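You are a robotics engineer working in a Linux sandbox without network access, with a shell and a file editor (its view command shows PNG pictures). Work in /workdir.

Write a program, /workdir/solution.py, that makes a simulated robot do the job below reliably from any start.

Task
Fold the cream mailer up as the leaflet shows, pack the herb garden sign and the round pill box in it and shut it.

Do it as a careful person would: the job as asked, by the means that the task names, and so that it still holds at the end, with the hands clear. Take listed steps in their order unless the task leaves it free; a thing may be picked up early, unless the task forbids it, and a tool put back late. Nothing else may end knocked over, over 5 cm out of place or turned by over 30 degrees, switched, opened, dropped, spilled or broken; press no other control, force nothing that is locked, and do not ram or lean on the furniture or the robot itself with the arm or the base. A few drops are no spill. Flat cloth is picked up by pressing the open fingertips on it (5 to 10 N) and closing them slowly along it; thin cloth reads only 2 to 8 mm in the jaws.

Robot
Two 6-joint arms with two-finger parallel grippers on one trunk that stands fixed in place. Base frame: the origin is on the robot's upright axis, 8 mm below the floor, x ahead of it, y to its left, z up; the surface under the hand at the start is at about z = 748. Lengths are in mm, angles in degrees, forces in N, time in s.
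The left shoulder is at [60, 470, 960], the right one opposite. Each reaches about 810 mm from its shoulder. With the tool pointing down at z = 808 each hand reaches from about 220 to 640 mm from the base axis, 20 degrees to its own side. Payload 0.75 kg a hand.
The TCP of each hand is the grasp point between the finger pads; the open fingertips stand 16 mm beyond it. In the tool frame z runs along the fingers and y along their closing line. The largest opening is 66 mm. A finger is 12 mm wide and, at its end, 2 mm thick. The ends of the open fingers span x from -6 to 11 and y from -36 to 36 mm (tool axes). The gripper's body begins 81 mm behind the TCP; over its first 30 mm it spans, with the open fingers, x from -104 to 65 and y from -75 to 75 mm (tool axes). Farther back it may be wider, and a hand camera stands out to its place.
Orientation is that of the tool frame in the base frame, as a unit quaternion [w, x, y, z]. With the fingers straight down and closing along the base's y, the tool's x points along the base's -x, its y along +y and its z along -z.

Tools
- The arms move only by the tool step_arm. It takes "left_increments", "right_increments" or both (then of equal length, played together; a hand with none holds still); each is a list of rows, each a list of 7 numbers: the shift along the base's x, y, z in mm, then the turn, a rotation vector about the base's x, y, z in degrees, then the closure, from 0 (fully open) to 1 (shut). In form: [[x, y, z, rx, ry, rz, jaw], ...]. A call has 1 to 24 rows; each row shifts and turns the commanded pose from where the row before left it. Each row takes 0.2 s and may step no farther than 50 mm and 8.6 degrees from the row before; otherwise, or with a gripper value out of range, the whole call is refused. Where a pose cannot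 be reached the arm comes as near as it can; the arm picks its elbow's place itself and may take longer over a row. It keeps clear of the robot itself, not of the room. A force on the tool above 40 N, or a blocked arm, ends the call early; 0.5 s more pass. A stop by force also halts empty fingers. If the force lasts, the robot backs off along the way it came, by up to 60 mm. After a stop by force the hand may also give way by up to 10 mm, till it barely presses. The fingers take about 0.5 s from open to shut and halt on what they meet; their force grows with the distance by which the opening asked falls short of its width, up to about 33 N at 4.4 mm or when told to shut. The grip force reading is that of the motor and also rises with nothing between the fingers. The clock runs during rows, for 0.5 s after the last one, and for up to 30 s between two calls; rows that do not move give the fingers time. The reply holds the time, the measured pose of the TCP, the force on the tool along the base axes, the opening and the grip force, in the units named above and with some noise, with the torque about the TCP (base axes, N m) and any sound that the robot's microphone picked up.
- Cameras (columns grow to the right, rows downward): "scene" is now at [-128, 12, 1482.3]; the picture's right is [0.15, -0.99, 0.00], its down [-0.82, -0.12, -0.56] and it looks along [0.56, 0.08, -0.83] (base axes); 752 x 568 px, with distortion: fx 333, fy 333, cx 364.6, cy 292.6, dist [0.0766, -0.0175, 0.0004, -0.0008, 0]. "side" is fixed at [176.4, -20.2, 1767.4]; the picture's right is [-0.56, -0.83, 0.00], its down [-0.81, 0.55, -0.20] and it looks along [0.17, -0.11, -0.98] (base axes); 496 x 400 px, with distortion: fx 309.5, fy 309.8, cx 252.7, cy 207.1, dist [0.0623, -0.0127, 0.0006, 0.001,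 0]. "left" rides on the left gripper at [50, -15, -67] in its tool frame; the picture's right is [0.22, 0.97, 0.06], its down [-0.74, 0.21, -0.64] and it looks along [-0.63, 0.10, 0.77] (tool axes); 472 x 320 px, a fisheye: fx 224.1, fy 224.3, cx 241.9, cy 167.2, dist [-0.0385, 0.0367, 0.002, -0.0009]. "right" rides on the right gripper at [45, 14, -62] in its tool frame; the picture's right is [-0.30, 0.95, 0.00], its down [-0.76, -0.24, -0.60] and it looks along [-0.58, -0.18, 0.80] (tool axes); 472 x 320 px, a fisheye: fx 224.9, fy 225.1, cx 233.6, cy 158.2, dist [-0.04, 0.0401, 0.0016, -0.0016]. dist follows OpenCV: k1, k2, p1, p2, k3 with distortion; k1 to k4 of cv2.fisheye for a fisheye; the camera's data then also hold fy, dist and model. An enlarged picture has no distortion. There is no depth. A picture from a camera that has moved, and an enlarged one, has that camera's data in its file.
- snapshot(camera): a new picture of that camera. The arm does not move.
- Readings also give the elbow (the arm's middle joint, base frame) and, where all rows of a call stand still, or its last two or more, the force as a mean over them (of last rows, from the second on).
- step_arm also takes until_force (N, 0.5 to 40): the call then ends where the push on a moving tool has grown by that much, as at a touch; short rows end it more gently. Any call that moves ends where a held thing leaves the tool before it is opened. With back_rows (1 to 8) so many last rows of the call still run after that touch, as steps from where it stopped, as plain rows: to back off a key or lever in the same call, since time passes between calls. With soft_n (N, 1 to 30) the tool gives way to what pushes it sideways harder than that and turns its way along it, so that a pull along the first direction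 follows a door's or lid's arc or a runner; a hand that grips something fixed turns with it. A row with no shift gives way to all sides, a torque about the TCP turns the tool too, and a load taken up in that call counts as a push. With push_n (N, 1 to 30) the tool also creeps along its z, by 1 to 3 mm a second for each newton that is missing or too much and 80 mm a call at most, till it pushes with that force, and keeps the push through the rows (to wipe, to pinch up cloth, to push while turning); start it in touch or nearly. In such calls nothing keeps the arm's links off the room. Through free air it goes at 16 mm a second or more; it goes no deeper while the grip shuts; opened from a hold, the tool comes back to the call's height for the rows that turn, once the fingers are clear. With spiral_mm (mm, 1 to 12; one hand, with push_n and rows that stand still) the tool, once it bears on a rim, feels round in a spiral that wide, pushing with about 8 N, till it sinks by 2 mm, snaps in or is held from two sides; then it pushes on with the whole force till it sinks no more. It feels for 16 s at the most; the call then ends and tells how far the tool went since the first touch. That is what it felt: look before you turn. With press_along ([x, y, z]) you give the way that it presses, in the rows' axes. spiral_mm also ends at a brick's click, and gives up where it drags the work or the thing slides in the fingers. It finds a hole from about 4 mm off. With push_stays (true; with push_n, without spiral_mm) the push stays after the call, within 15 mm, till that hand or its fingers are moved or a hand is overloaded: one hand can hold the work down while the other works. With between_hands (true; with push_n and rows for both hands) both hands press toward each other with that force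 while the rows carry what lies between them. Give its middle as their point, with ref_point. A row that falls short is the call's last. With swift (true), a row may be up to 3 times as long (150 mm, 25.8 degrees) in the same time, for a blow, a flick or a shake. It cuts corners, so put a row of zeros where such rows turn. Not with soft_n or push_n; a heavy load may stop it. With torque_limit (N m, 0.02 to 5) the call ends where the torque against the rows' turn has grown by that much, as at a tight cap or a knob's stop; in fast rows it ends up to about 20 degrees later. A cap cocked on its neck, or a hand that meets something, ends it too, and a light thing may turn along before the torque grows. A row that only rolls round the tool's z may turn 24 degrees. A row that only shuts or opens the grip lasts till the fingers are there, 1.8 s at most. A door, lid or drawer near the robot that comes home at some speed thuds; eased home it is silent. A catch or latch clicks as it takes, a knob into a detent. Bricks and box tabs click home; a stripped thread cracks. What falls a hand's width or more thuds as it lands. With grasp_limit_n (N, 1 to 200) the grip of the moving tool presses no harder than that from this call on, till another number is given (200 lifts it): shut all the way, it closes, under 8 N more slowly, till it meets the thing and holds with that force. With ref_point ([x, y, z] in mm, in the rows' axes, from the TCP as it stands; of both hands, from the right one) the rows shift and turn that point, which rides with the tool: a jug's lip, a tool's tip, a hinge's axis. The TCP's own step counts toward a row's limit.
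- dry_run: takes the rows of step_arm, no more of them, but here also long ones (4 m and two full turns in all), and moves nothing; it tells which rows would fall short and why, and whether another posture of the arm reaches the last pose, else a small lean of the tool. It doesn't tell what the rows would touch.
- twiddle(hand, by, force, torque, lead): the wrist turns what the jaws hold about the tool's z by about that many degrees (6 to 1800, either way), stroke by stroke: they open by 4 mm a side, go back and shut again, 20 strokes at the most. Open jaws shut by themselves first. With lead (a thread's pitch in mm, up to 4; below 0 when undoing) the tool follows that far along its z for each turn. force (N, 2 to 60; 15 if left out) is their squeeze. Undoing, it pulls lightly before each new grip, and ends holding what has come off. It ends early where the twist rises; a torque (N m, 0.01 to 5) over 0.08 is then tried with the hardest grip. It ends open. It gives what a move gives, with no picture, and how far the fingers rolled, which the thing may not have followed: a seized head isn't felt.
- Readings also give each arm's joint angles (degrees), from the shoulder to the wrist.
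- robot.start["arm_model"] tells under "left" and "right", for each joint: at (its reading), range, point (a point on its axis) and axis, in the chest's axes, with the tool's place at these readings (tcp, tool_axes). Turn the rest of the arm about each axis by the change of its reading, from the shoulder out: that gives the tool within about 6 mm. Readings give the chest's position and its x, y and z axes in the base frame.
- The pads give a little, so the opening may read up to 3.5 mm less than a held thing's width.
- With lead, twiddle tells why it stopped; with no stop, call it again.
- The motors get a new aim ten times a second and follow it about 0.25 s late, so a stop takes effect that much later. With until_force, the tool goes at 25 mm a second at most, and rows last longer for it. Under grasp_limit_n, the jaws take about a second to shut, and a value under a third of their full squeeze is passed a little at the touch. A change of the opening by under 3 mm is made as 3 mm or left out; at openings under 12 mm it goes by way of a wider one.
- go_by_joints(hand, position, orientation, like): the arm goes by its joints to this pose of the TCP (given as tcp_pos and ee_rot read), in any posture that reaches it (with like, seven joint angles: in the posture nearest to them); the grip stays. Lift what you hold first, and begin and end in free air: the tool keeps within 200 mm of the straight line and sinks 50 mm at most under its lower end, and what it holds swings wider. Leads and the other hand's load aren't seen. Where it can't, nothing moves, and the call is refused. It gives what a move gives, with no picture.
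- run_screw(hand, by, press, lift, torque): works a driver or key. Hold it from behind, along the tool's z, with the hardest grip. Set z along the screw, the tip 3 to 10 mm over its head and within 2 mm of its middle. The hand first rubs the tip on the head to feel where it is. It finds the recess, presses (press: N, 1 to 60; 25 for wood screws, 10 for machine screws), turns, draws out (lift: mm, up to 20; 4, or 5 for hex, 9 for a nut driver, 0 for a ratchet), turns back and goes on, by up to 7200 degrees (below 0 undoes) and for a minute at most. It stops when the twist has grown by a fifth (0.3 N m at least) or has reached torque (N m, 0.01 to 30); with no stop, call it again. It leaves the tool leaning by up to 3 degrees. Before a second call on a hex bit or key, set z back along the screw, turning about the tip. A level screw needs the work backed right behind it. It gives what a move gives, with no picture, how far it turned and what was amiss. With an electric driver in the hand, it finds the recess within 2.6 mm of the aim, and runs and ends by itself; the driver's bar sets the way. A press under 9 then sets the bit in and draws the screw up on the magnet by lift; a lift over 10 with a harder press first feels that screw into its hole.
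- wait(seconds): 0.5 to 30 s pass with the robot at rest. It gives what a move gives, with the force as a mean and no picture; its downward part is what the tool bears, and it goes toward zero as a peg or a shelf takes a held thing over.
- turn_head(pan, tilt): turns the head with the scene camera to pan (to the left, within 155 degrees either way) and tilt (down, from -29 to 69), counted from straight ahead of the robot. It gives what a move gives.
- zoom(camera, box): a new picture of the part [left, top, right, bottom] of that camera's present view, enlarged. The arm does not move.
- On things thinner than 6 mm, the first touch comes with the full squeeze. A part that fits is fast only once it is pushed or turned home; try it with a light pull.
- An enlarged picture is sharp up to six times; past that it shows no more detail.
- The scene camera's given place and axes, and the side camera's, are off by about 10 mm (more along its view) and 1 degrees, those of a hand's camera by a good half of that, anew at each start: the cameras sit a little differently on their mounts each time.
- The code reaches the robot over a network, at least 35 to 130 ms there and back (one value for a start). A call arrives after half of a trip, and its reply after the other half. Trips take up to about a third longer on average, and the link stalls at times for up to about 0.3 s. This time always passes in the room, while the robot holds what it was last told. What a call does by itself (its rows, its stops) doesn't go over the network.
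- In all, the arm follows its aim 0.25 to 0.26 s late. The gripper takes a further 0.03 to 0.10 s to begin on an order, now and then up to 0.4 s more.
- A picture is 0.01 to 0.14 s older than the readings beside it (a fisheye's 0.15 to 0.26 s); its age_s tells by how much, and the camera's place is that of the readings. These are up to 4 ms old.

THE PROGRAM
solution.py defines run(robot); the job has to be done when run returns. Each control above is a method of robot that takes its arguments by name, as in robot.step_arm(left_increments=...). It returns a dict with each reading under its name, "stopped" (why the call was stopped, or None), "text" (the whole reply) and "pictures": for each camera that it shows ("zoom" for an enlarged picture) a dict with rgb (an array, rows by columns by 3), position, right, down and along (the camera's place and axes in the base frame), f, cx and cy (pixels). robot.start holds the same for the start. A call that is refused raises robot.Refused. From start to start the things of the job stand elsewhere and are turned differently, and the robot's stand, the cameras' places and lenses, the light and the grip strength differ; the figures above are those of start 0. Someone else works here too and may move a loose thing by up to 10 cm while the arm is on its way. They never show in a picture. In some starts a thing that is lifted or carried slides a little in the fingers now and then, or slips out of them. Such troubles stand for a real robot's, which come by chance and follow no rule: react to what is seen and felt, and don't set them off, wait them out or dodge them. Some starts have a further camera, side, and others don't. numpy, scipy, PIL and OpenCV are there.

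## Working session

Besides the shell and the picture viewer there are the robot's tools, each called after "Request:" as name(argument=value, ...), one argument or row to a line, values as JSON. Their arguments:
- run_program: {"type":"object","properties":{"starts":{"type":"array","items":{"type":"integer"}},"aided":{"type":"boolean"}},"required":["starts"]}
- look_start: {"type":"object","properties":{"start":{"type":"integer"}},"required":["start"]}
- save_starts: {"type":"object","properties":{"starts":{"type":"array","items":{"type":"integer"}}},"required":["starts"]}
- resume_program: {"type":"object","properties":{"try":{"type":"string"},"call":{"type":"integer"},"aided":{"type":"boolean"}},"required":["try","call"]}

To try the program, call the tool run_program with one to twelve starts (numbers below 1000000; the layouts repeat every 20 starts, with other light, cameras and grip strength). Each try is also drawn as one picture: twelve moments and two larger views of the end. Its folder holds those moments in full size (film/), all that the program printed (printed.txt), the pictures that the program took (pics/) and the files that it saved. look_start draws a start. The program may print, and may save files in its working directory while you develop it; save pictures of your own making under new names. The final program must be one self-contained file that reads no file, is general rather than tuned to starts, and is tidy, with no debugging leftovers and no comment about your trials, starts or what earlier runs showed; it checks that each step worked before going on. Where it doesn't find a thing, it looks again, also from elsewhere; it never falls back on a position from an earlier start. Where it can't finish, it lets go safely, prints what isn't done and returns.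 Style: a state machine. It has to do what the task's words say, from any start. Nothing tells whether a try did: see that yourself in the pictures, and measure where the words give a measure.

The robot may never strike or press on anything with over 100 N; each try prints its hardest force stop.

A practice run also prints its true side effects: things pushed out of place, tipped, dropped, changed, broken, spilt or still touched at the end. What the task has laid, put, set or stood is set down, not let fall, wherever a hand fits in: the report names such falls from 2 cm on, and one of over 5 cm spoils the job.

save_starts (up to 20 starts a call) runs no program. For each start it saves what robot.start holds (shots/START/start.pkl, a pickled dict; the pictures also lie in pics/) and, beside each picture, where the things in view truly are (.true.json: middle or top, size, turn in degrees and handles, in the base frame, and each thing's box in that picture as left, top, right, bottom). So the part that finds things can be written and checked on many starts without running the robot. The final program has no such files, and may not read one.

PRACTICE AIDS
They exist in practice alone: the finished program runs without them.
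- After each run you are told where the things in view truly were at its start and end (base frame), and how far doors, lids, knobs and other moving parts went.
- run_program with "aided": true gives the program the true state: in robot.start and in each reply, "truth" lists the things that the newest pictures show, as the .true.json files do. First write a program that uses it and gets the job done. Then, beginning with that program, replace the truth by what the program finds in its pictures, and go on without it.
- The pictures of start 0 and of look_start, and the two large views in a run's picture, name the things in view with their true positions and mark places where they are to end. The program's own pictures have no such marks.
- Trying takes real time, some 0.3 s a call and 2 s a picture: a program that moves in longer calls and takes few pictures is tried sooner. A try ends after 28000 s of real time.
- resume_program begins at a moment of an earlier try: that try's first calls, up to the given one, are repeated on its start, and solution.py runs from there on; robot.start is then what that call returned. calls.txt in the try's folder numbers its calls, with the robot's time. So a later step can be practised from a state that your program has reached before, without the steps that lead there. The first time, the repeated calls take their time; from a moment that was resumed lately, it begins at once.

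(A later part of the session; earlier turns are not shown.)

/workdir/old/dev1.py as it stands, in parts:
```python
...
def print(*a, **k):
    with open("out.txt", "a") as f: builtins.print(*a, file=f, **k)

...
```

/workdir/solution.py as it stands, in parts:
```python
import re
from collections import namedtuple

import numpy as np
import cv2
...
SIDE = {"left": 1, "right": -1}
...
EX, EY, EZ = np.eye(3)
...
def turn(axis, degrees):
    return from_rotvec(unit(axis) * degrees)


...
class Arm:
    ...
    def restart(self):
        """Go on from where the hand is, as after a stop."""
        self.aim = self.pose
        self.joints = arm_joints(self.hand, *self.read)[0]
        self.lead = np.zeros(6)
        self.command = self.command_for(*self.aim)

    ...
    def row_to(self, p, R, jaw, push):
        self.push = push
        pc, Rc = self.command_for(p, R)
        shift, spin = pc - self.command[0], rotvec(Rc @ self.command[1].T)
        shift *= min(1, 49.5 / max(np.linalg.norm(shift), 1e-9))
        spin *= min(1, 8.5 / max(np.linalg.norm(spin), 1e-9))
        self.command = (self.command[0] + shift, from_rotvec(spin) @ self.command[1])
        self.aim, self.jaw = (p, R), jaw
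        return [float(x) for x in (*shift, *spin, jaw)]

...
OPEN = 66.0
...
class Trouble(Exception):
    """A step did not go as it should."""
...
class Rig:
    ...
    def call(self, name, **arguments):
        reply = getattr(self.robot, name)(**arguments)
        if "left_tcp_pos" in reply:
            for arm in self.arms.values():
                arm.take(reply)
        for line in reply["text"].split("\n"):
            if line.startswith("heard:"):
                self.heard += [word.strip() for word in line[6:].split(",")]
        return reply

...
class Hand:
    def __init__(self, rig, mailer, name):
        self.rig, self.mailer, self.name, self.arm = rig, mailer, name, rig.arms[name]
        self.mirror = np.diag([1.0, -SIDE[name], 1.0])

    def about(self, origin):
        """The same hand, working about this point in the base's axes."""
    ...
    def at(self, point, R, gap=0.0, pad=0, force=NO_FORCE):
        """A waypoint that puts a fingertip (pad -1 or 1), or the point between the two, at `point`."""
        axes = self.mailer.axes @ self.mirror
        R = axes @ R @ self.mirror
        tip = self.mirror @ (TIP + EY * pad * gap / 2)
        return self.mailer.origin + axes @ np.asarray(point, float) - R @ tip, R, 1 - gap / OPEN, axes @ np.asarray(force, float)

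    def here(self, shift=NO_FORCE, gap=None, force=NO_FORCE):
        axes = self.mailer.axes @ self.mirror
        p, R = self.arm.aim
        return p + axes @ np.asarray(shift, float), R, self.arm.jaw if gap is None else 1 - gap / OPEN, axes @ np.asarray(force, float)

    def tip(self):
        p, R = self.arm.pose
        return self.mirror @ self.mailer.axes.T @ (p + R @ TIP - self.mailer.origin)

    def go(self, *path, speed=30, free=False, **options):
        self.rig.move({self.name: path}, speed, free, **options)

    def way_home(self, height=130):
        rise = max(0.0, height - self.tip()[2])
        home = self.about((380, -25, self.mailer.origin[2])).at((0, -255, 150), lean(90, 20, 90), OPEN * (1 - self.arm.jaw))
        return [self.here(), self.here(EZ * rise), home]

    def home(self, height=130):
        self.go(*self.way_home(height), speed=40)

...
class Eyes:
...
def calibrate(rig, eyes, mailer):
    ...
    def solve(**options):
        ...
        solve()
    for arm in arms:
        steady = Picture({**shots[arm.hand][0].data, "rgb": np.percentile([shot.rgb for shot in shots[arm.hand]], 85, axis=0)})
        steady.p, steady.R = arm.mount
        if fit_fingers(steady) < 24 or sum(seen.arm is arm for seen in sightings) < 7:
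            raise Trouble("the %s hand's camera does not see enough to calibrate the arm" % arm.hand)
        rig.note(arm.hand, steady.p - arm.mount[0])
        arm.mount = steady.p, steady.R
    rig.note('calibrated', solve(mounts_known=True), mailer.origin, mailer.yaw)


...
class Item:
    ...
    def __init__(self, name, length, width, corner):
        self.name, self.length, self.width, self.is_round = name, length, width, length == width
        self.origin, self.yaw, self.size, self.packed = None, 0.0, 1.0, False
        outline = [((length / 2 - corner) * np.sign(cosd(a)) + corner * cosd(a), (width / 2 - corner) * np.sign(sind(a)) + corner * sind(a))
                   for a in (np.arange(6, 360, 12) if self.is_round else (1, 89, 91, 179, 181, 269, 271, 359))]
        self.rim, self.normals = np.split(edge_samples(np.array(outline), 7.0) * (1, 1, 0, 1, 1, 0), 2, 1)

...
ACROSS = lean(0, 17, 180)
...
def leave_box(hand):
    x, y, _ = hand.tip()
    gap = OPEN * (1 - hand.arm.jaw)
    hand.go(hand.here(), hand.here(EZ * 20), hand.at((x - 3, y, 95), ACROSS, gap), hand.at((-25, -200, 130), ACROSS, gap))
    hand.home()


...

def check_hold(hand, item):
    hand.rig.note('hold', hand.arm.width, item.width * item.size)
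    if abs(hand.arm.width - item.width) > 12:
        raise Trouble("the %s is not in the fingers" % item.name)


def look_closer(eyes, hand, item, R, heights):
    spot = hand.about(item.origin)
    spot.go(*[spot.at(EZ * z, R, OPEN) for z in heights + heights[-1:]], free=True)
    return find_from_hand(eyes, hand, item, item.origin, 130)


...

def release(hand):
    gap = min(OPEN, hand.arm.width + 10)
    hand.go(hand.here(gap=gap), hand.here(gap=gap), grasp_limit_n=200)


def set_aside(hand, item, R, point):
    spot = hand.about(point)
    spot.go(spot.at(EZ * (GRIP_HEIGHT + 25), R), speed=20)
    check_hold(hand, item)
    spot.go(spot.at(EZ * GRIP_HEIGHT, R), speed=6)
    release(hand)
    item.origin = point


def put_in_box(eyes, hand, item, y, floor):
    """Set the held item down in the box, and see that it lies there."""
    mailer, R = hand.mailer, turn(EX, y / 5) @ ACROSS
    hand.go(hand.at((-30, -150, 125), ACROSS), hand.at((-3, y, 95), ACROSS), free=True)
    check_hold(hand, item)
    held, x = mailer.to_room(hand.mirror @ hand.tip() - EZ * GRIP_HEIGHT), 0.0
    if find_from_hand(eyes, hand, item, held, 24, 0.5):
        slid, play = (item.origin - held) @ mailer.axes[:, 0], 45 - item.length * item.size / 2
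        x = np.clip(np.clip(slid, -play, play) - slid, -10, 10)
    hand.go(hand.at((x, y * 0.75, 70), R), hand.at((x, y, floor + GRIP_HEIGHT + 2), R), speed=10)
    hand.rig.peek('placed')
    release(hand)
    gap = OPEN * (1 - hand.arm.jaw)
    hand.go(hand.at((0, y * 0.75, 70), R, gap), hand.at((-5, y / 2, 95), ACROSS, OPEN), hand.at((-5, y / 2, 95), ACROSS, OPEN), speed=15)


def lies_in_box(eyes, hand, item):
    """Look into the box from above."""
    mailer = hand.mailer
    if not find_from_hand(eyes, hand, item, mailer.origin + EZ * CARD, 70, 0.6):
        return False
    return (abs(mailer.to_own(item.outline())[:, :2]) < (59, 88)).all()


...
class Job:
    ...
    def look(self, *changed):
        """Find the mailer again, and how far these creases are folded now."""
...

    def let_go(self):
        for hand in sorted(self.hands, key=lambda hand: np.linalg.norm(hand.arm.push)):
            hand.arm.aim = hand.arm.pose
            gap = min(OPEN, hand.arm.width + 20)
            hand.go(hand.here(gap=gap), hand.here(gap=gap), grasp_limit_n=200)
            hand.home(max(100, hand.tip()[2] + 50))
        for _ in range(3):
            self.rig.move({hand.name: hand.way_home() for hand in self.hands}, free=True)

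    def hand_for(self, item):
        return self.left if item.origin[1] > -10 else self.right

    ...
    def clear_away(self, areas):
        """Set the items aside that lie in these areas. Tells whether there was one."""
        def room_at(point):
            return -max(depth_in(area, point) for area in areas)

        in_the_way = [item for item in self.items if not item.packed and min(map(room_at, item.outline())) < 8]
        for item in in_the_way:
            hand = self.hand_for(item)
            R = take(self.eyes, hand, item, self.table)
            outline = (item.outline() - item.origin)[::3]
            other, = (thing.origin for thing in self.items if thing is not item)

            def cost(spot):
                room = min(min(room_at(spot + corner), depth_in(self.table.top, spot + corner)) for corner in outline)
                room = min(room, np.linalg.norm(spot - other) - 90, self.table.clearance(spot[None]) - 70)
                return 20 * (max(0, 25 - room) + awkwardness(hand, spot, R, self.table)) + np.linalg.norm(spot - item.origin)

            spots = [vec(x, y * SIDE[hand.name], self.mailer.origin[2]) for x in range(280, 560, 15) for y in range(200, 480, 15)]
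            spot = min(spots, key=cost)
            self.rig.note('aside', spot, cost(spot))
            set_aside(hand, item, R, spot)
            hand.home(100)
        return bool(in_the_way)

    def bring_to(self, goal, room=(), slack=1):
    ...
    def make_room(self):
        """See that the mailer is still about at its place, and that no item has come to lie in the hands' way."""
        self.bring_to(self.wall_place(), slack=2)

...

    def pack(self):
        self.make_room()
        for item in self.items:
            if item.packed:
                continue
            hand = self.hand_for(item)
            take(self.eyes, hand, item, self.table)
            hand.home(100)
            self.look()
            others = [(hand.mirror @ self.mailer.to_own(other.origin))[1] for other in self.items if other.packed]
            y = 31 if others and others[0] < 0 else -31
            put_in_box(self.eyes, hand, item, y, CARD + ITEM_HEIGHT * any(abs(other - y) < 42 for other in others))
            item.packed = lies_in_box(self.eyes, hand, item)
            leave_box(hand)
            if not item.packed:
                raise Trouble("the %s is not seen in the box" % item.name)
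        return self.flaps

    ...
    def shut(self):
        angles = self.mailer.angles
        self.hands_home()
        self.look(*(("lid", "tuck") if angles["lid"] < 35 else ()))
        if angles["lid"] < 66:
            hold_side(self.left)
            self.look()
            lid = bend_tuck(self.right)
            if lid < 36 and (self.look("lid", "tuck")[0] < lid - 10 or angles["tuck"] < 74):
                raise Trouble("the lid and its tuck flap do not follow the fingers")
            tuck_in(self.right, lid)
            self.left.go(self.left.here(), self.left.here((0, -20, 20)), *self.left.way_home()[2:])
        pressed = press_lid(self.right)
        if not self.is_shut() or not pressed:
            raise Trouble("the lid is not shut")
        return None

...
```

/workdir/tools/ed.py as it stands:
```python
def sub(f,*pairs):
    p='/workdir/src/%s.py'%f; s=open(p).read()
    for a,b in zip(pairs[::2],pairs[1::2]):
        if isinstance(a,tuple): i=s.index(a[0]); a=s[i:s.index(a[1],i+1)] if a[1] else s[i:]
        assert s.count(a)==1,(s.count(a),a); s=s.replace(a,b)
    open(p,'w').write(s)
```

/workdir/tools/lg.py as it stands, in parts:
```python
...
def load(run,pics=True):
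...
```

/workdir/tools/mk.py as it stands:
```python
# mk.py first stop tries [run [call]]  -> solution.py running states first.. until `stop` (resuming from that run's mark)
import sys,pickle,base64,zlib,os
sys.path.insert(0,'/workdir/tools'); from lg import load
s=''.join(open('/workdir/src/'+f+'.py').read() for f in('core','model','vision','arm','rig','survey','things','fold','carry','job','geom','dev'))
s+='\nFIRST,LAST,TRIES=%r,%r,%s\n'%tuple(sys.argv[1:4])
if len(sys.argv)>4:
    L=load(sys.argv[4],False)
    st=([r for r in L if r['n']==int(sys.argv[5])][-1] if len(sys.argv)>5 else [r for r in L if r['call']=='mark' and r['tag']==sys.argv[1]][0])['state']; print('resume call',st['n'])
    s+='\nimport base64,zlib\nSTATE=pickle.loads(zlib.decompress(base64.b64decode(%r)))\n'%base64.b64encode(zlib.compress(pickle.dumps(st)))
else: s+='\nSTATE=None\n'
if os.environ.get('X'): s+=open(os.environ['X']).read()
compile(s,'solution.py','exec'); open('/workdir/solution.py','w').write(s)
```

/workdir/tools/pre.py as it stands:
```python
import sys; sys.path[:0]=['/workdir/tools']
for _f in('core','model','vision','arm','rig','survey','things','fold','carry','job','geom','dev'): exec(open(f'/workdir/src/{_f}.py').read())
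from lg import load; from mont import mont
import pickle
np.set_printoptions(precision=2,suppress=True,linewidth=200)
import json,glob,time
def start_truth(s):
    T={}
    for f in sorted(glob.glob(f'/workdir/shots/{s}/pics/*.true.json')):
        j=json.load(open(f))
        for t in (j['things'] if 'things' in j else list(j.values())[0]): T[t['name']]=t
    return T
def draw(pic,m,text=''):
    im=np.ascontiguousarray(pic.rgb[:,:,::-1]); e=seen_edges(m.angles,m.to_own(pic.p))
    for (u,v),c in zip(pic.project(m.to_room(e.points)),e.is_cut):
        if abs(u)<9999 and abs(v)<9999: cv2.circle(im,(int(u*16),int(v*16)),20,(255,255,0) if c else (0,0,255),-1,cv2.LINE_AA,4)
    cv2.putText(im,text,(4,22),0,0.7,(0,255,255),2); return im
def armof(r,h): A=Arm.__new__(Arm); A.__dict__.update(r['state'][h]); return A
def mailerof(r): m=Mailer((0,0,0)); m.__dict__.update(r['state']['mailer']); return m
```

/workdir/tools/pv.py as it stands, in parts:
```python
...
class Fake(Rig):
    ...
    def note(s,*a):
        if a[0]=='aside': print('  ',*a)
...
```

```bash
cd /workdir && cat tools/ed.py && cat tools/sum.sh tools/o.sh && cat > /tmp/e.py <<'EOF'
exec(open('/workdir/tools/ed.py').read())
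sub('job', 'angles["tuck"] < 74', 'angles["tuck"] < 68',
 ('    def let_go(self):', '    def hand_for'), '''    def free(self, hand):
        """Let go of the card, or put a held item back where it lay, and draw the hand back."""
        hand.arm.aim = hand.arm.pose
        if hand.load and holds(hand, hand.load[0]):
            hand.home(100)
            set_aside(hand, *hand.load)
        release(hand, 20)
        hand.home(max(100, hand.tip()[2] + 50))
        for _ in range(3):
            hand.go(*hand.way_home(), free=True)

    def let_go(self):
        busy = sorted(self.hands, key=lambda hand: np.linalg.norm(hand.arm.push))
        for hand in busy * 3:
            if hand in busy:
                with suppress(Trouble):
                    self.free(hand)
                    busy.remove(hand)

''',
 '''    def pack(self):
        self.make_room()
''', '''    def pack(self):
        for item in self.items:
            if item.on_its_way and not item.packed:
                self.look()
                enter_box(self.right, 0, OPEN)
                item.packed = lies_in_box(self.eyes, self.right, item)
                leave_box(self.right)
        self.make_room()
''',
 '''            hand.home(100)
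            self.look()
            others''', '''            item.on_its_way = True
            hand.home(100)
            self.look()
            others''')
sub('things', '''        self.origin, self.yaw, self.size, self.packed = None, 0.0, 1.0, False
''', '''        self.origin, self.yaw, self.size = None, 0.0, 1.0
        self.on_its_way = self.packed = False
''')
sub('carry', ('def check_hold', 'def look_closer'), '''def holds(hand, item):
    return abs(hand.arm.width - item.width) < 12


def check_hold(hand, item):
    hand.rig.note('hold', hand.arm.width, item.width * item.size)
    if not holds(hand, item):
        raise Trouble("the %s is not in the fingers" % item.name)


''',
 '''    check_hold(hand, item)
    spot.go(spot.here(EZ * 25), speed=10)
''', '''    check_hold(hand, item)
    hand.load = item, R, item.origin
    spot.go(spot.here(EZ * 25), speed=10)
''',
 ('def release(hand):', 'def set_aside'), '''def release(hand, by=10):
    gap, hand.load = min(OPEN, hand.arm.width + by), None
    hand.go(hand.here(gap=gap), hand.here(gap=gap), grasp_limit_n=200)


''',
 ('def put_in_box', '    check_hold(hand, item)\n    held'), '''def enter_box(hand, y, gap=0.0):
    hand.go(hand.at((-30, -150, 125), ACROSS, gap), hand.at((-3, y, 95), ACROSS, gap), free=True)


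def put_in_box(eyes, hand, item, y, floor):
    """Set the held item down in the box, allowing for how it has slid in the fingers."""
    mailer, R = hand.mailer, turn(EX, y / 5) @ ACROSS
    enter_box(hand, y)
''')
sub('core', 'from collections import namedtuple\n', 'from collections import namedtuple\nfrom contextlib import suppress\n')
sub('rig', '''        reply = getattr(self.robot, name)(**arguments)
''', '''        try:
            reply = getattr(self.robot, name)(**arguments)
        except self.robot.Refused as refusal:
            for arm in self.arms.values():
                arm.restart()
            raise Trouble("%s was refused: %s" % (name, refusal))
''',
 '''        self.mirror = np.diag([1.0, -SIDE[name], 1.0])
''', '''        self.mirror = np.diag([1.0, -SIDE[name], 1.0])
        self.load = None
''')
sub('arm', '(*shift, *spin, jaw)]', '(*shift, *spin, np.clip(jaw, 0, 1))]')
EOF
python3 /tmp/e.py && cat > src/main.py <<'EOF'


STEPS = {"survey": "find the flat mailer", "back_wall": "fold the back wall up", "front_wall": "fold the front wall up",
         "ears": "fold the four ears in", "right_side": "roll the right side wall", "left_side": "roll the left side wall",
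         "pack": "pack the sign and the pill box", "flaps": "fold the lid's wings and tuck flap", "shut": "shut the lid"}
TRIES_PER_STATE = 5


def run(robot):
    job = Job(Rig(robot))
    state, troubles = job.survey, 0
    while state and troubles < TRIES_PER_STATE:
        try:
            state, troubles = state(), 0
        except Trouble as trouble:
            print("Could not %s: %s." % (STEPS[state.__name__], trouble))
            job.let_go()
            troubles += 1
    if state:
        print("Not done: %s." % "; ".join(list(STEPS.values())[list(STEPS).index(state.__name__):]))
    else:
        print("The mailer is folded, packed and shut.")
EOF
cat > tools/final.py <<'EOF'
# builds the clean solution.py
import re,sys
s=''.join(open('/workdir/src/'+f+'.py').read() for f in('core','model','vision','arm','rig','survey','things','fold','carry','job','main'))
s=s.replace("rig.note('calibrated', solve(mounts_known=True), mailer.origin, mailer.yaw)","solve(mounts_known=True)")
out=[l for l in s.split('\n') if not re.search(r'rig\.(peek|note|compare)\(|\.debug\b',l)]
s='\n'.join(out)
compile(s,'solution.py','exec'); open(sys.argv[1] if len(sys.argv)>1 else '/workdir/solution.py','w').write(s); print(len(out),'lines')
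EOF
python3 tools/final.py tmp/final.py; grep -n "Refused" tools/pv.py | head; python3 tools/pv.py end 6 2>&1 | tail -20
```

```text
def sub(f,*pairs):
    p='/workdir/src/%s.py'%f; s=open(p).read()
    for a,b in zip(pairs[::2],pairs[1::2]):
        if isinstance(a,tuple): i=s.index(a[0]); a=s[i:s.index(a[1],i+1)] if a[1] else s[i:]
        assert s.count(a)==1,(s.count(a),a); s=s.replace(a,b)
    open(p,'w').write(s)
#!/bin/bash
# sum.sh [RUN]: one line per start: troubles with their state, and the last state
cd /workdir; n=${1:-$(ls runs | tail -1 | cut -c1-3)}
for d in runs/$(printf %03d $((10#$n)))_*; do echo "${d#runs/*start}: $(awk '/^#/{s=$4;t=$3} /^TROUBLE|^GIVE|Error/{sub(/TROUBLE (the )?/,""); printf "%s: %s | ", s, substr($0,1,60)} END{print s, t}' $d/out.txt | cut -c1-600)"; done
#!/bin/bash
# o.sh RUN.START [from-state [n-lines]]: out.txt from a state on
cd /workdir; f=runs/$(printf %03d ${1%.*})_start${1#*.}/out.txt
sed -n "/^# .* ${2:-}/,\$p" $f | head -${3:-200} | sed -E 's/ +/ /g; s/ off \[ ?-?[0-4]\.[0-9]? +-?[0-4]\.[0-9]? ?\] -?[01]\.[0-9]//; s/herb garden //; s/round pill/pill/' | cut -c1-${W:-150}
1823 lines
START 6
   ?? slide 31 | 8 r:Rwing(2,rail,7)
   ?? slide 33 | 9 r:Rbear(0,tip+,8) r:Rwing(0,d405,8)
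   ?? scoop 54 | 9 hands(9,d405/rail,8)
   ?? scoop 56 | 7 hands(8,d405/rail,0)
   ?? side_wall 312 | 5 l:Lfear(0,tip-,2) l:Lbear(0,tip+,2)
   ?? press_ridge 296 | 7 r:Router(0,tip+,6) r:Rtop(0,tip+,6) r:Rinner(0,tip-,6)
   ?? start_side 192 | 2 r:Router(0,tip+,1) r:Rtop(0,tip+,1) r:Rinner(0,tip-,1)
   ?? start_side 197 | 9 r:Router(0,tip+,8) r:Rtop(0,tip+,8) r:Rinner(0,tip-,8)
   ?? leave_box 184 | 12 r:Router(0,tip+,3) r:Rtop(0,tip+,3) r:Rinner(0,tip-,3)
   ?? release 88 | 2 r:Rtop(2,root+,1) r:Rinner(1,root+,1)
   ?? release 88 | 2 l:Ltop(2,root-,1) l:Linner(1,root-,1)
   ?? fold_tuck 342 | 18 r:Rwing(0,root-,17)
   ?? fold_tuck 344 | 26 r:Rwing(1,root-,0)
   ?? fold_wing 364 | 7 r:lid(0,tip-,6)
   ?? fold_wing 364 | 7 l:lid(0,tip+,6)
   ?? hold_side 388 | 7 l:Louter(1,tip+,6) l:Ltop(0,tip+,6) l:Linner(2,tip+,6)
   ?? shut 394 | 11 l:Louter(1,tip+,3) l:Ltop(0,tip+,3) l:Linner(2,tip+,3)
```

```bash
cd /workdir && python3 tools/mk.py survey end 4
```

```text
(no output)
```

Request:
run_program(
  starts=[0,1,4,5,6,10],
  aided=true,
)

```text
start 0: the program ran to its end; ended at 678 s after 419 calls; force stops 0; side effects: none; picture: runs/067_start0/film.png
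truly, at the start (base frame, mm): cream mailer middle [312.0, -114.0, 749.0], turned -87.0 degrees; herb garden sign middle [484.0, -354.0, 756.0], turned -8.0 degrees; cream mailer inside top [316.0, -114.0, 751.0], turned -87.0 degrees; round pill box middle [296.0, 233.0, 756.0], turned -1.0 degrees; cream mailer left inner wall middle [302.0, 72.0, 749.0], turned to 0.0 degrees (shut 90.0, open 0.0); cream mailer left wall top middle [304.0, 39.0, 749.0], turned to 0.0 degrees (shut 90.0, open 0.0); cream mailer left outer wall middle [306.0, 5.0, 749.0], turned to -0.0 degrees (shut 90.0, open 0.0); cream mailer left back ear middle [389.0, -1.0, 749.0], turned to 0.0 degrees (shut 90.0, open 0.0); cream mailer left front ear middle [223.0, -10.0, 749.0], turned to -0.0 degrees (shut 90.0, open 0.0); cream mailer left lid wing middle [474.0, -6.0, 749.0], turned to 0.0 degrees (shut 90.0, open 0.0); cream mailer right inner wall middle [321.0, -300.0, 749.0], turned to 0.0 degrees (shut 90.0, open 0.0); cream mailer right wall top middle [319.0, -267.0, 749.0], turned to 0.0 degrees (shut 90.0, open 0.0); cream mailer right outer wall middle [318.0, -233.0, 749.0], turned to -0.0 degrees (shut 90.0, open 0.0); cream mailer right back ear middle [400.0, -218.0, 749.0], turned to 0.0 degrees (shut 90.0, open 0.0); cream mailer back wall middle [396.0, -110.0, 749.0], turned to -0.0 degrees (shut 90.0, open 0.0); cream mailer right lid wing middle [484.0, -205.0, 749.0], turned to 0.0 degrees (shut 90.0, open 0.0)
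truly, at the end (base frame, mm): cream mailer middle [388.0, -31.0, 749.0], turned -91.0 degrees; herb garden sign middle [391.0, -65.0, 759.0], turned 0.0 degrees; cream mailer inside top [392.0, -31.0, 751.0], turned -91.0 degrees; round pill box middle [393.0, -1.0, 759.0], turned -83.0 degrees; cream mailer right wall top middle [387.0, -116.0, 811.0], turned to 85.8 degrees (shut 90.0, open 0.0); cream mailer right outer wall middle [387.0, -119.0, 780.0], turned to 89.6 degrees (shut 90.0, open 0.0); cream mailer left wall top middle [389.0, 54.0, 811.0], turned to 84.2 degrees (shut 90.0, open 0.0); cream mailer right front ear middle [357.0, -116.0, 779.0], turned to 89.5 degrees (shut 90.0, open 0.0); cream mailer right inner wall middle [387.0, -112.0, 781.0], turned to 93.5 degrees (shut 90.0, open 0.0); cream mailer right lid wing middle [388.0, -108.0, 786.0], turned to 90.7 degrees (shut 90.0, open 0.0); cream mailer right back ear middle [417.0, -116.0, 778.0], turned to 89.5 degrees (shut 90.0, open 0.0); cream mailer left outer wall middle [390.0, 58.0, 780.0], turned to 89.6 degrees (shut 90.0, open 0.0); cream mailer left front ear middle [359.0, 55.0, 779.0], turned to 89.5 degrees (shut 90.0, open 0.0); cream mailer left inner wall middle [389.0, 51.0, 781.0], turned to 95.1 degrees (shut 90.0, open 0.0); cream mailer left lid wing middle [390.0, 46.0, 786.0], turned to 91.5 degrees (shut 90.0, open 0.0); cream mailer left back ear middle [419.0, 54.0, 778.0], turned to 89.5 degrees (shut 90.0, open 0.0)
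truly, parts that move: cream mailer left inner wall turns from 90 (shut) to 0 (open) degrees: 0 at the start, 0 to 109.1 on the way, 95.1 at the end; cream mailer left wall top turns from 90 (shut) to 0 (open) degrees: 0 at the start, -0.3 to 98.7 on the way, 84.2 at the end; cream mailer left outer wall turns from 90 (shut) to 0 (open) degrees: -0 at the start, -2.6 to 90.4 on the way, 89.6 at the end; cream mailer left back ear turns from 90 (shut) to 0 (open) degrees: 0 at the start, -10.2 to 169.9 on the way, 89.5 at the end; cream mailer left front ear turns from 90 (shut) to 0 (open) degrees: -0 at the start, -7.3 to 164.1 on the way, 89.5 at the end; cream mailer left lid wing turns from 90 (shut) to 0 (open) degrees: 0 at the start, 0 to 172 on the way, 91.5 at the end; cream mailer right inner wall turns from 90 (shut) to 0 (open) degrees: 0 at the start, 0 to 109.5 on the way, 93.5 at the end; cream mailer right wall top turns from 90 (shut) to 0 (open) degrees: 0 at the start, 0 to 101.4 on the way, 85.8 at the end

start 1: the program ran to its end; ended at 730 s after 457 calls; force stops 0; side effects: none; picture: runs/067_start1/film.png
truly, at the start (base frame, mm): cream mailer middle [327.0, 98.0, 747.0], turned -82.0 degrees; herb garden sign middle [393.0, -237.0, 754.0], turned 133.0 degrees; cream mailer inside top [331.0, 99.0, 749.0], turned -82.0 degrees; round pill box middle [349.0, 385.0, 754.0], turned -35.0 degrees; cream mailer left back ear middle [394.0, 217.0, 747.0], turned to 0.0 degrees (shut 90.0, open 0.0); cream mailer left inner wall middle [301.0, 282.0, 747.0], turned to 0.0 degrees (shut 90.0, open 0.0); cream mailer left wall top middle [305.0, 249.0, 747.0], turned to 0.0 degrees (shut 90.0, open 0.0); cream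 mailer left outer wall middle [310.0, 216.0, 747.0], turned to -0.0 degrees (shut 90.0, open 0.0); cream mailer left lid wing middle [479.0, 220.0, 747.0], turned to 0.0 degrees (shut 90.0, open 0.0); cream mailer right front ear middle [260.0, -21.0, 747.0], turned to -0.0 degrees (shut 90.0, open 0.0); cream mailer right outer wall middle [343.0, -20.0, 747.0], turned to -0.0 degrees (shut 90.0, open 0.0); cream mailer back wall middle [411.0, 110.0, 747.0], turned to -0.0 degrees (shut 90.0, open 0.0); cream mailer right wall top middle [348.0, -53.0, 747.0], turned to 0.0 degrees (shut 90.0, open 0.0); cream mailer left front ear middle [229.0, 194.0, 747.0], turned to -0.0 degrees (shut 90.0, open 0.0); cream mailer right inner wall middle [353.0, -86.0, 747.0], turned to 0.0 degrees (shut 90.0, open 0.0); cream mailer front wall middle [243.0, 86.0, 747.0], turned to 0.0 degrees (shut 90.0, open 0.0)
truly, at the end (base frame, mm): cream mailer middle [394.0, -29.0, 747.0], turned -90.0 degrees; herb garden sign middle [399.0, -61.0, 757.0], turned -179.0 degrees; cream mailer inside top [398.0, -29.0, 749.0], turned -90.0 degrees; round pill box middle [398.0, 4.0, 757.0], turned -116.0 degrees; cream mailer right wall top middle [394.0, -114.0, 809.0], turned to 87.2 degrees (shut 90.0, open 0.0); cream mailer left wall top middle [394.0, 57.0, 809.0], turned to 81.5 degrees (shut 90.0, open 0.0); cream mailer right outer wall middle [394.0, -117.0, 778.0], turned to 89.6 degrees (shut 90.0, open 0.0); cream mailer left outer wall middle [394.0, 60.0, 778.0], turned to 89.6 degrees (shut 90.0, open 0.0); cream mailer right front ear middle [363.0, -114.0, 777.0], turned to 89.5 degrees (shut 90.0, open 0.0); cream mailer right inner wall middle [394.0, -110.0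, 779.0], turned to 92.1 degrees (shut 90.0, open 0.0); cream mailer right lid wing middle [395.0, -105.0, 784.0], turned to 91.5 degrees (shut 90.0, open 0.0); cream mailer left front ear middle [363.0, 56.0, 777.0], turned to 89.5 degrees (shut 90.0, open 0.0); cream mailer left inner wall middle [394.0, 53.0, 779.0], turned to 97.8 degrees (shut 90.0, open 0.0); cream mailer right back ear middle [423.0, -114.0, 776.0], turned to 89.5 degrees (shut 90.0, open 0.0); cream mailer left lid wing middle [395.0, 47.0, 784.0], turned to 92.4 degrees (shut 90.0, open 0.0); cream mailer left back ear middle [424.0, 56.0, 776.0], turned to 89.5 degrees (shut 90.0, open 0.0)
truly, parts that move: cream mailer left back ear turns from 90 (shut) to 0 (open) degrees: 0 at the start, -10.3 to 167.7 on the way, 89.5 at the end; cream mailer left inner wall turns from 90 (shut) to 0 (open) degrees: 0 at the start, 0 to 109.6 on the way, 97.8 at the end; cream mailer left wall top turns from 90 (shut) to 0 (open) degrees: 0 at the start, -0.3 to 98.3 on the way, 81.5 at the end; cream mailer left outer wall turns from 90 (shut) to 0 (open) degrees: -0 at the start, -3.4 to 90.4 on the way, 89.6 at the end; cream mailer left lid wing turns from 90 (shut) to 0 (open) degrees: 0 at the start, 0 to 172 on the way, 92.4 at the end; cream mailer right front ear turns from 90 (shut) to 0 (open) degrees: -0 at the start, -7.4 to 161.5 on the way, 89.5 at the end; cream mailer right outer wall turns from 90 (shut) to 0 (open) degrees: -0 at the start, -0 to 93.6 on the way, 89.6 at the end; cream mailer back wall turns from 90 (shut) to 0 (open) degrees: -0 at the start, -0 to 142.9 on the way, 91.2 at the end

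start 4: the program ran to its end; ended at 747 s after 508 calls; force stops 0; side effects: none; picture: runs/067_start4/film.png
truly, at the start (base frame, mm): cream mailer middle [295.0, -36.0, 746.0], turned -76.0 degrees; herb garden sign middle [317.0, -338.0, 753.0], turned -151.0 degrees; cream mailer inside top [299.0, -35.0, 748.0], turned -76.0 degrees; round pill box middle [447.0, 217.0, 753.0], turned 14.0 degrees; cream mailer right inner wall middle [339.0, -217.0, 746.0], turned to 0.0 degrees (shut 90.0, open 0.0); cream mailer right wall top middle [331.0, -184.0, 746.0], turned to 0.0 degrees (shut 90.0, open 0.0); cream mailer right outer wall middle [323.0, -152.0, 746.0], turned to -0.0 degrees (shut 90.0, open 0.0); cream mailer left back ear middle [350.0, 89.0, 746.0], turned to 0.0 degrees (shut 90.0, open 0.0); cream mailer right back ear middle [402.0, -122.0, 746.0], turned to 0.0 degrees (shut 90.0, open 0.0); cream mailer left outer wall middle [267.0, 80.0, 746.0], turned to -0.0 degrees (shut 90.0, open 0.0); cream mailer left wall top middle [259.0, 113.0, 746.0], turned to 0.0 degrees (shut 90.0, open 0.0); cream mailer left lid wing middle [434.0, 100.0, 746.0], turned to 0.0 degrees (shut 90.0, open 0.0); cream mailer left inner wall middle [251.0, 145.0, 746.0], turned to 0.0 degrees (shut 90.0, open 0.0); cream mailer right front ear middle [240.0, -161.0, 746.0], turned to -0.0 degrees (shut 90.0, open 0.0); cream mailer back wall middle [377.0, -16.0, 746.0], turned to -0.0 degrees (shut 90.0, open 0.0); cream mailer right lid wing middle [482.0, -93.0, 746.0], turned to 0.0 degrees (shut 90.0, open 0.0)
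truly, at the end (base frame, mm): cream mailer middle [403.0, -29.0, 746.0], turned -85.0 degrees; herb garden sign middle [290.0, -395.0, 753.0], turned -151.0 degrees; cream mailer inside top [407.0, -29.0, 748.0], turned -85.0 degrees; round pill box middle [500.0, 248.0, 753.0], turned 15.0 degrees; cream mailer right wall top middle [414.0, -156.0, 796.0], turned to 46.7 degrees (shut 90.0, open 0.0); cream mailer left inner wall middle [387.0, 156.0, 748.0], turned to 0.2 degrees (shut 90.0, open 0.0); cream mailer right inner wall middle [412.0, -127.0, 807.0], turned to 69.0 degrees (shut 90.0, open 0.0); cream mailer left lid wing middle [477.0, 77.0, 856.0], turned to 0.0 degrees (shut 90.0, open 0.0); cream mailer left wall top middle [390.0, 123.0, 747.0], turned to 0.3 degrees (shut 90.0, open 0.0); cream mailer right outer wall middle [413.0, -137.0, 770.0], turned to 49.7 degrees (shut 90.0, open 0.0); cream mailer right lid wing middle [494.0, -121.0, 857.0], turned to 1.3 degrees (shut 90.0, open 0.0); cream mailer right front ear middle [372.0, -120.0, 780.0], turned to 83.9 degrees (shut 90.0, open 0.0); cream mailer left outer wall middle [393.0, 89.0, 747.0], turned to 0.8 degrees (shut 90.0, open 0.0); cream mailer left front ear middle [357.0, 55.0, 781.0], turned to 84.0 degrees (shut 90.0, open 0.0); cream mailer left back ear middle [434.0, 60.0, 780.0], turned to 87.5 degrees (shut 90.0, open 0.0); cream mailer right back ear middle [449.0, -112.0, 780.0], turned to 87.0 degrees (shut 90.0, open 0.0)
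truly, parts that move: cream mailer right inner wall turns from 90 (shut) to 0 (open) degrees: 0 at the start, 0 to 121.9 on the way, 69 at the end; cream mailer right wall top turns from 90 (shut) to 0 (open) degrees: 0 at the start, 0 to 95.3 on the way, 46.7 at the end; cream mailer right outer wall turns from 90 (shut) to 0 (open) degrees: -0 at the start, -0 to 95 on the way, 49.7 at the end; cream mailer left back ear turns from 90 (shut) to 0 (open) degrees: 0 at the start, -10.6 to 169.6 on the way, 87.5 at the end; cream mailer right back ear turns from 90 (shut) to 0 (open) degrees: 0 at the start, -10.6 to 169.5 on the way, 87 at the end; cream mailer left outer wall turns from 90 (shut) to 0 (open) degrees: -0 at the start, -1.7 to 3.5 on the way, 0.8 at the end; cream mailer left wall top turns from 90 (shut) to 0 (open) degrees: 0 at the start, -0.3 to 0.4 on the way, 0.3 at the end; cream mailer left lid wing turns from 90 (shut) to 0 (open) degrees: 0 at the start, 0 to 0 on the way, 0 at the end

start 5: the program ran to its end; ended at 642 s after 417 calls; force stops 0; side effects: none; picture: runs/067_start5/film.png
truly, at the start (base frame, mm): cream mailer middle [348.0, 54.0, 742.0], turned -86.0 degrees; herb garden sign middle [432.0, -274.0, 748.0], turned 37.0 degrees; cream mailer inside top [352.0, 54.0, 744.0], turned -86.0 degrees; round pill box middle [316.0, 391.0, 750.0], turned 17.0 degrees; cream mailer left wall top middle [337.0, 206.0, 742.0], turned to 0.0 degrees (shut 90.0, open 0.0); cream mailer left inner wall middle [335.0, 240.0, 742.0], turned to 0.0 degrees (shut 90.0, open 0.0); cream mailer left outer wall middle [340.0, 173.0, 742.0], turned to -0.0 degrees (shut 90.0, open 0.0); cream mailer left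 back ear middle [423.0, 168.0, 742.0], turned to 0.0 degrees (shut 90.0, open 0.0); cream mailer right front ear middle [272.0, -60.0, 742.0], turned to -0.0 degrees (shut 90.0, open 0.0); cream mailer left front ear middle [258.0, 157.0, 742.0], turned to -0.0 degrees (shut 90.0, open 0.0); cream mailer right outer wall middle [356.0, -65.0, 742.0], turned to -0.0 degrees (shut 90.0, open 0.0); cream mailer right wall top middle [358.0, -99.0, 742.0], turned to 0.0 degrees (shut 90.0, open 0.0); cream mailer front wall middle [264.0, 48.0, 742.0], turned to -0.0 degrees (shut 90.0, open 0.0); cream mailer right inner wall middle [361.0, -132.0, 742.0], turned to 0.0 degrees (shut 90.0, open 0.0); cream mailer left lid wing middle [508.0, 165.0, 742.0], turned to 0.0 degrees (shut 90.0, open 0.0); cream mailer back wall middle [432.0, 60.0, 742.0], turned to -0.0 degrees (shut 90.0, open 0.0)
truly, at the end (base frame, mm): cream mailer middle [395.0, -25.0, 742.0], turned -90.0 degrees; herb garden sign middle [400.0, -57.0, 751.0], turned -180.0 degrees; round pill box middle [399.0, 6.0, 753.0], turned -63.0 degrees; cream mailer left wall top middle [395.0, 60.0, 804.0], turned to 80.4 degrees (shut 90.0, open 0.0); cream mailer right wall top middle [396.0, -110.0, 804.0], turned to 83.7 degrees (shut 90.0, open 0.0); cream mailer left outer wall middle [395.0, 63.0, 773.0], turned to 89.6 degrees (shut 90.0, open 0.0); cream mailer right outer wall middle [396.0, -114.0, 773.0], turned to 89.6 degrees (shut 90.0, open 0.0); cream mailer left front ear middle [365.0, 60.0, 772.0], turned to 89.5 degrees (shut 90.0, open 0.0); cream mailer right front ear middle [365.0, -110.0, 772.0], turned to 89.5 degrees (shut 90.0, open 0.0); cream mailer left inner wall middle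 [395.0, 56.0, 775.0], turned to 98.8 degrees (shut 90.0, open 0.0); cream mailer right inner wall middle [396.0, -107.0, 774.0], turned to 95.6 degrees (shut 90.0, open 0.0); cream mailer right lid wing middle [397.0, -102.0, 779.0], turned to 91.1 degrees (shut 90.0, open 0.0); cream mailer left lid wing middle [396.0, 51.0, 779.0], turned to 92.7 degrees (shut 90.0, open 0.0); cream mailer left back ear middle [425.0, 60.0, 771.0], turned to 89.5 degrees (shut 90.0, open 0.0); cream mailer lid middle [396.0, -25.0, 801.0], turned to 91.3 degrees (shut 90.0, open 0.0); cream mailer tuck flap middle [344.0, -25.0, 772.0], turned to 88.3 degrees (shut 90.0, open 0.0)
truly, parts that move: cream mailer left wall top turns from 90 (shut) to 0 (open) degrees: 0 at the start, -0.3 to 98.6 on the way, 80.4 at the end; cream mailer left inner wall turns from 90 (shut) to 0 (open) degrees: 0 at the start, 0 to 107.7 on the way, 98.8 at the end; cream mailer left outer wall turns from 90 (shut) to 0 (open) degrees: -0 at the start, -2.4 to 90.4 on the way, 89.6 at the end; cream mailer left back ear turns from 90 (shut) to 0 (open) degrees: 0 at the start, -9.5 to 170.2 on the way, 89.5 at the end; cream mailer right front ear turns from 90 (shut) to 0 (open) degrees: -0 at the start, -6 to 164.3 on the way, 89.5 at the end; cream mailer left front ear turns from 90 (shut) to 0 (open) degrees: -0 at the start, -6 to 161.9 on the way, 89.5 at the end; cream mailer right outer wall turns from 90 (shut) to 0 (open) degrees: -0 at the start, -0 to 94.6 on the way, 89.6 at the end; cream mailer right wall top turns from 90 (shut) to 0 (open) degrees: 0 at the start, -0.3 to 98.4 on the way, 83.7 at the end

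start 6: the program ran to its end; ended at 649 s after 410 calls; force stops 0; side effects: none; picture: runs/067_start6/film.png
truly, at the start (base frame, mm): cream mailer middle [364.0, 24.0, 747.0], turned -91.0 degrees; herb garden sign middle [541.0, -395.0, 753.0], turned -17.0 degrees; cream mailer inside top [368.0, 24.0, 748.0], turned -91.0 degrees; round pill box middle [308.0, 338.0, 753.0], turned 50.0 degrees; cream mailer left wall top middle [366.0, 177.0, 747.0], turned to 0.0 degrees (shut 90.0, open 0.0); cream mailer left outer wall middle [366.0, 143.0, 747.0], turned to -0.0 degrees (shut 90.0, open 0.0); cream mailer left inner wall middle [367.0, 210.0, 747.0], turned to 0.0 degrees (shut 90.0, open 0.0); cream mailer left back ear middle [449.0, 131.0, 747.0], turned to 0.0 degrees (shut 90.0, open 0.0); cream mailer left front ear middle [283.0, 134.0, 747.0], turned to -0.0 degrees (shut 90.0, open 0.0); cream mailer left lid wing middle [533.0, 121.0, 747.0], turned to 0.0 degrees (shut 90.0, open 0.0); cream mailer back wall middle [449.0, 23.0, 747.0], turned to -0.0 degrees (shut 90.0, open 0.0); cream mailer front wall middle [280.0, 25.0, 747.0], turned to 0.0 degrees (shut 90.0, open 0.0); cream mailer lid middle [532.0, 21.0, 747.0], turned to -0.0 degrees (shut 90.0, open 0.0); cream mailer right front ear middle [279.0, -84.0, 747.0], turned to -0.0 degrees (shut 90.0, open 0.0); cream mailer right outer wall middle [362.0, -95.0, 747.0], turned to -0.0 degrees (shut 90.0, open 0.0); cream mailer right wall top middle [362.0, -129.0, 747.0], turned to 0.0 degrees (shut 90.0, open 0.0)
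truly, at the end (base frame, mm): cream mailer middle [392.0, -28.0, 747.0], turned -92.0 degrees; herb garden sign middle [394.0, -59.0, 756.0], turned -2.0 degrees; cream mailer inside top [396.0, -29.0, 748.0], turned -92.0 degrees; round pill box middle [397.0, 3.0, 756.0], turned -34.0 degrees; cream mailer right wall top middle [389.0, -114.0, 807.0], turned to 92.9 degrees (shut 90.0, open 0.0); cream mailer left wall top middle [395.0, 57.0, 808.0], turned to 80.4 degrees (shut 90.0, open 0.0); cream mailer right outer wall middle [389.0, -117.0, 777.0], turned to 89.6 degrees (shut 90.0, open 0.0); cream mailer right front ear middle [358.0, -112.0, 776.0], turned to 89.5 degrees (shut 90.0, open 0.0); cream mailer right inner wall middle [389.0, -110.0, 777.0], turned to 86.4 degrees (shut 90.0, open 0.0); cream mailer right lid wing middle [390.0, -105.0, 783.0], turned to 90.7 degrees (shut 90.0, open 0.0); cream mailer right back ear middle [418.0, -115.0, 775.0], turned to 89.5 degrees (shut 90.0, open 0.0); cream mailer left outer wall middle [395.0, 60.0, 777.0], turned to 89.6 degrees (shut 90.0, open 0.0); cream mailer left front ear middle [365.0, 58.0, 776.0], turned to 89.5 degrees (shut 90.0, open 0.0); cream mailer left inner wall middle [395.0, 53.0, 779.0], turned to 98.9 degrees (shut 90.0, open 0.0); cream mailer left lid wing middle [396.0, 49.0, 783.0], turned to 89.6 degrees (shut 90.0, open 0.0); cream mailer left back ear middle [425.0, 56.0, 775.0], turned to 89.5 degrees (shut 90.0, open 0.0)
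truly, parts that move: cream mailer left wall top turns from 90 (shut) to 0 (open) degrees: 0 at the start, -0.3 to 99.1 on the way, 80.4 at the end; cream mailer left outer wall turns from 90 (shut) to 0 (open) degrees: -0 at the start, -3 to 90.4 on the way, 89.6 at the end; cream mailer left inner wall turns from 90 (shut) to 0 (open) degrees: 0 at the start, 0 to 109.6 on the way, 98.9 at the end; cream mailer left back ear turns from 90 (shut) to 0 (open) degrees: 0 at the start, -10.9 to 167.3 on the way, 89.5 at the end; cream mailer left front ear turns from 90 (shut) to 0 (open) degrees: -0 at the start, -7.8 to 164.2 on the way, 89.5 at the end; cream mailer left lid wing turns from 90 (shut) to 0 (open) degrees: 0 at the start, 0 to 170.3 on the way, 89.6 at the end; cream mailer back wall turns from 90 (shut) to 0 (open) degrees: -0 at the start, -0 to 143.1 on the way, 91.2 at the end; cream mailer front wall turns from 90 (shut) to 0 (open) degrees: 0 at the start, 0 to 141.8 on the way, 89.2 at the end

start 10: the program ran to its end; ended at 690 s after 437 calls; force stops 0; side effects: none; picture: runs/067_start10/film.png
truly, at the start (base frame, mm): cream mailer middle [336.0, -87.0, 735.0], turned -89.0 degrees; herb garden sign middle [434.0, -348.0, 742.0], turned 14.0 degrees; cream mailer inside top [340.0, -87.0, 736.0], turned -89.0 degrees; round pill box middle [302.0, 262.0, 742.0], turned -135.0 degrees; cream mailer left inner wall middle [332.0, 99.0, 735.0], turned to 0.0 degrees (shut 90.0, open 0.0); cream mailer left wall top middle [333.0, 66.0, 735.0], turned to 0.0 degrees (shut 90.0, open 0.0); cream mailer left outer wall middle [334.0, 32.0, 735.0], turned to -0.0 degrees (shut 90.0, open 0.0); cream mailer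 left back ear middle [417.0, 23.0, 735.0], turned to 0.0 degrees (shut 90.0, open 0.0); cream mailer left front ear middle [251.0, 20.0, 735.0], turned to -0.0 degrees (shut 90.0, open 0.0); cream mailer left lid wing middle [502.0, 16.0, 735.0], turned to 0.0 degrees (shut 90.0, open 0.0); cream mailer right wall top middle [340.0, -240.0, 735.0], turned to 0.0 degrees (shut 90.0, open 0.0); cream mailer right outer wall middle [339.0, -206.0, 735.0], turned to -0.0 degrees (shut 90.0, open 0.0); cream mailer back wall middle [421.0, -85.0, 735.0], turned to -0.0 degrees (shut 90.0, open 0.0); cream mailer right inner wall middle [341.0, -273.0, 735.0], turned to 0.0 degrees (shut 90.0, open 0.0); cream mailer right back ear middle [422.0, -194.0, 735.0], turned to 0.0 degrees (shut 90.0, open 0.0); cream mailer front wall middle [252.0, -89.0, 735.0], turned to 0.0 degrees (shut 90.0, open 0.0)
truly, at the end (base frame, mm): cream mailer middle [398.0, -42.0, 735.0], turned -91.0 degrees; herb garden sign middle [405.0, -75.0, 745.0], turned -180.0 degrees; cream mailer inside top [402.0, -42.0, 736.0], turned -91.0 degrees; round pill box middle [402.0, -12.0, 745.0], turned 144.0 degrees; cream mailer right wall top middle [397.0, -127.0, 796.0], turned to 83.0 degrees (shut 90.0, open 0.0); cream mailer right outer wall middle [397.0, -130.0, 766.0], turned to 89.6 degrees (shut 90.0, open 0.0); cream mailer right front ear middle [367.0, -126.0, 764.0], turned to 89.5 degrees (shut 90.0, open 0.0); cream mailer right inner wall middle [397.0, -123.0, 767.0], turned to 96.3 degrees (shut 90.0, open 0.0); cream mailer right lid wing middle [398.0, -119.0, 771.0], turned to 90.0 degrees (shut 90.0, open 0.0); cream mailer left wall top middle [399.0, 44.0, 796.0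], turned to 81.3 degrees (shut 90.0, open 0.0); cream mailer right back ear middle [427.0, -127.0, 763.0], turned to 89.5 degrees (shut 90.0, open 0.0); cream mailer left outer wall middle [399.0, 47.0, 766.0], turned to 89.6 degrees (shut 90.0, open 0.0); cream mailer left front ear middle [369.0, 44.0, 764.0], turned to 89.5 degrees (shut 90.0, open 0.0); cream mailer left inner wall middle [399.0, 40.0, 767.0], turned to 98.0 degrees (shut 90.0, open 0.0); cream mailer left lid wing middle [400.0, 35.0, 771.0], turned to 90.0 degrees (shut 90.0, open 0.0); cream mailer left back ear middle [429.0, 43.0, 763.0], turned to 89.5 degrees (shut 90.0, open 0.0)
truly, parts that move: cream mailer left inner wall turns from 90 (shut) to 0 (open) degrees: 0 at the start, 0 to 109.7 on the way, 98 at the end; cream mailer left wall top turns from 90 (shut) to 0 (open) degrees: 0 at the start, -0.3 to 98.2 on the way, 81.3 at the end; cream mailer left outer wall turns from 90 (shut) to 0 (open) degrees: -0 at the start, -4 to 90.5 on the way, 89.6 at the end; cream mailer left back ear turns from 90 (shut) to 0 (open) degrees: 0 at the start, -10 to 172 on the way, 89.5 at the end; cream mailer left front ear turns from 90 (shut) to 0 (open) degrees: -0 at the start, -8.4 to 162.7 on the way, 89.5 at the end; cream mailer left lid wing turns from 90 (shut) to 0 (open) degrees: 0 at the start, 0 to 172 on the way, 90 at the end; cream mailer right wall top turns from 90 (shut) to 0 (open) degrees: 0 at the start, -0.5 to 98.3 on the way, 83 at the end; cream mailer right outer wall turns from 90 (shut) to 0 (open) degrees: -0 at the start, -0 to 94.4 on the way, 89.6 at the end
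```

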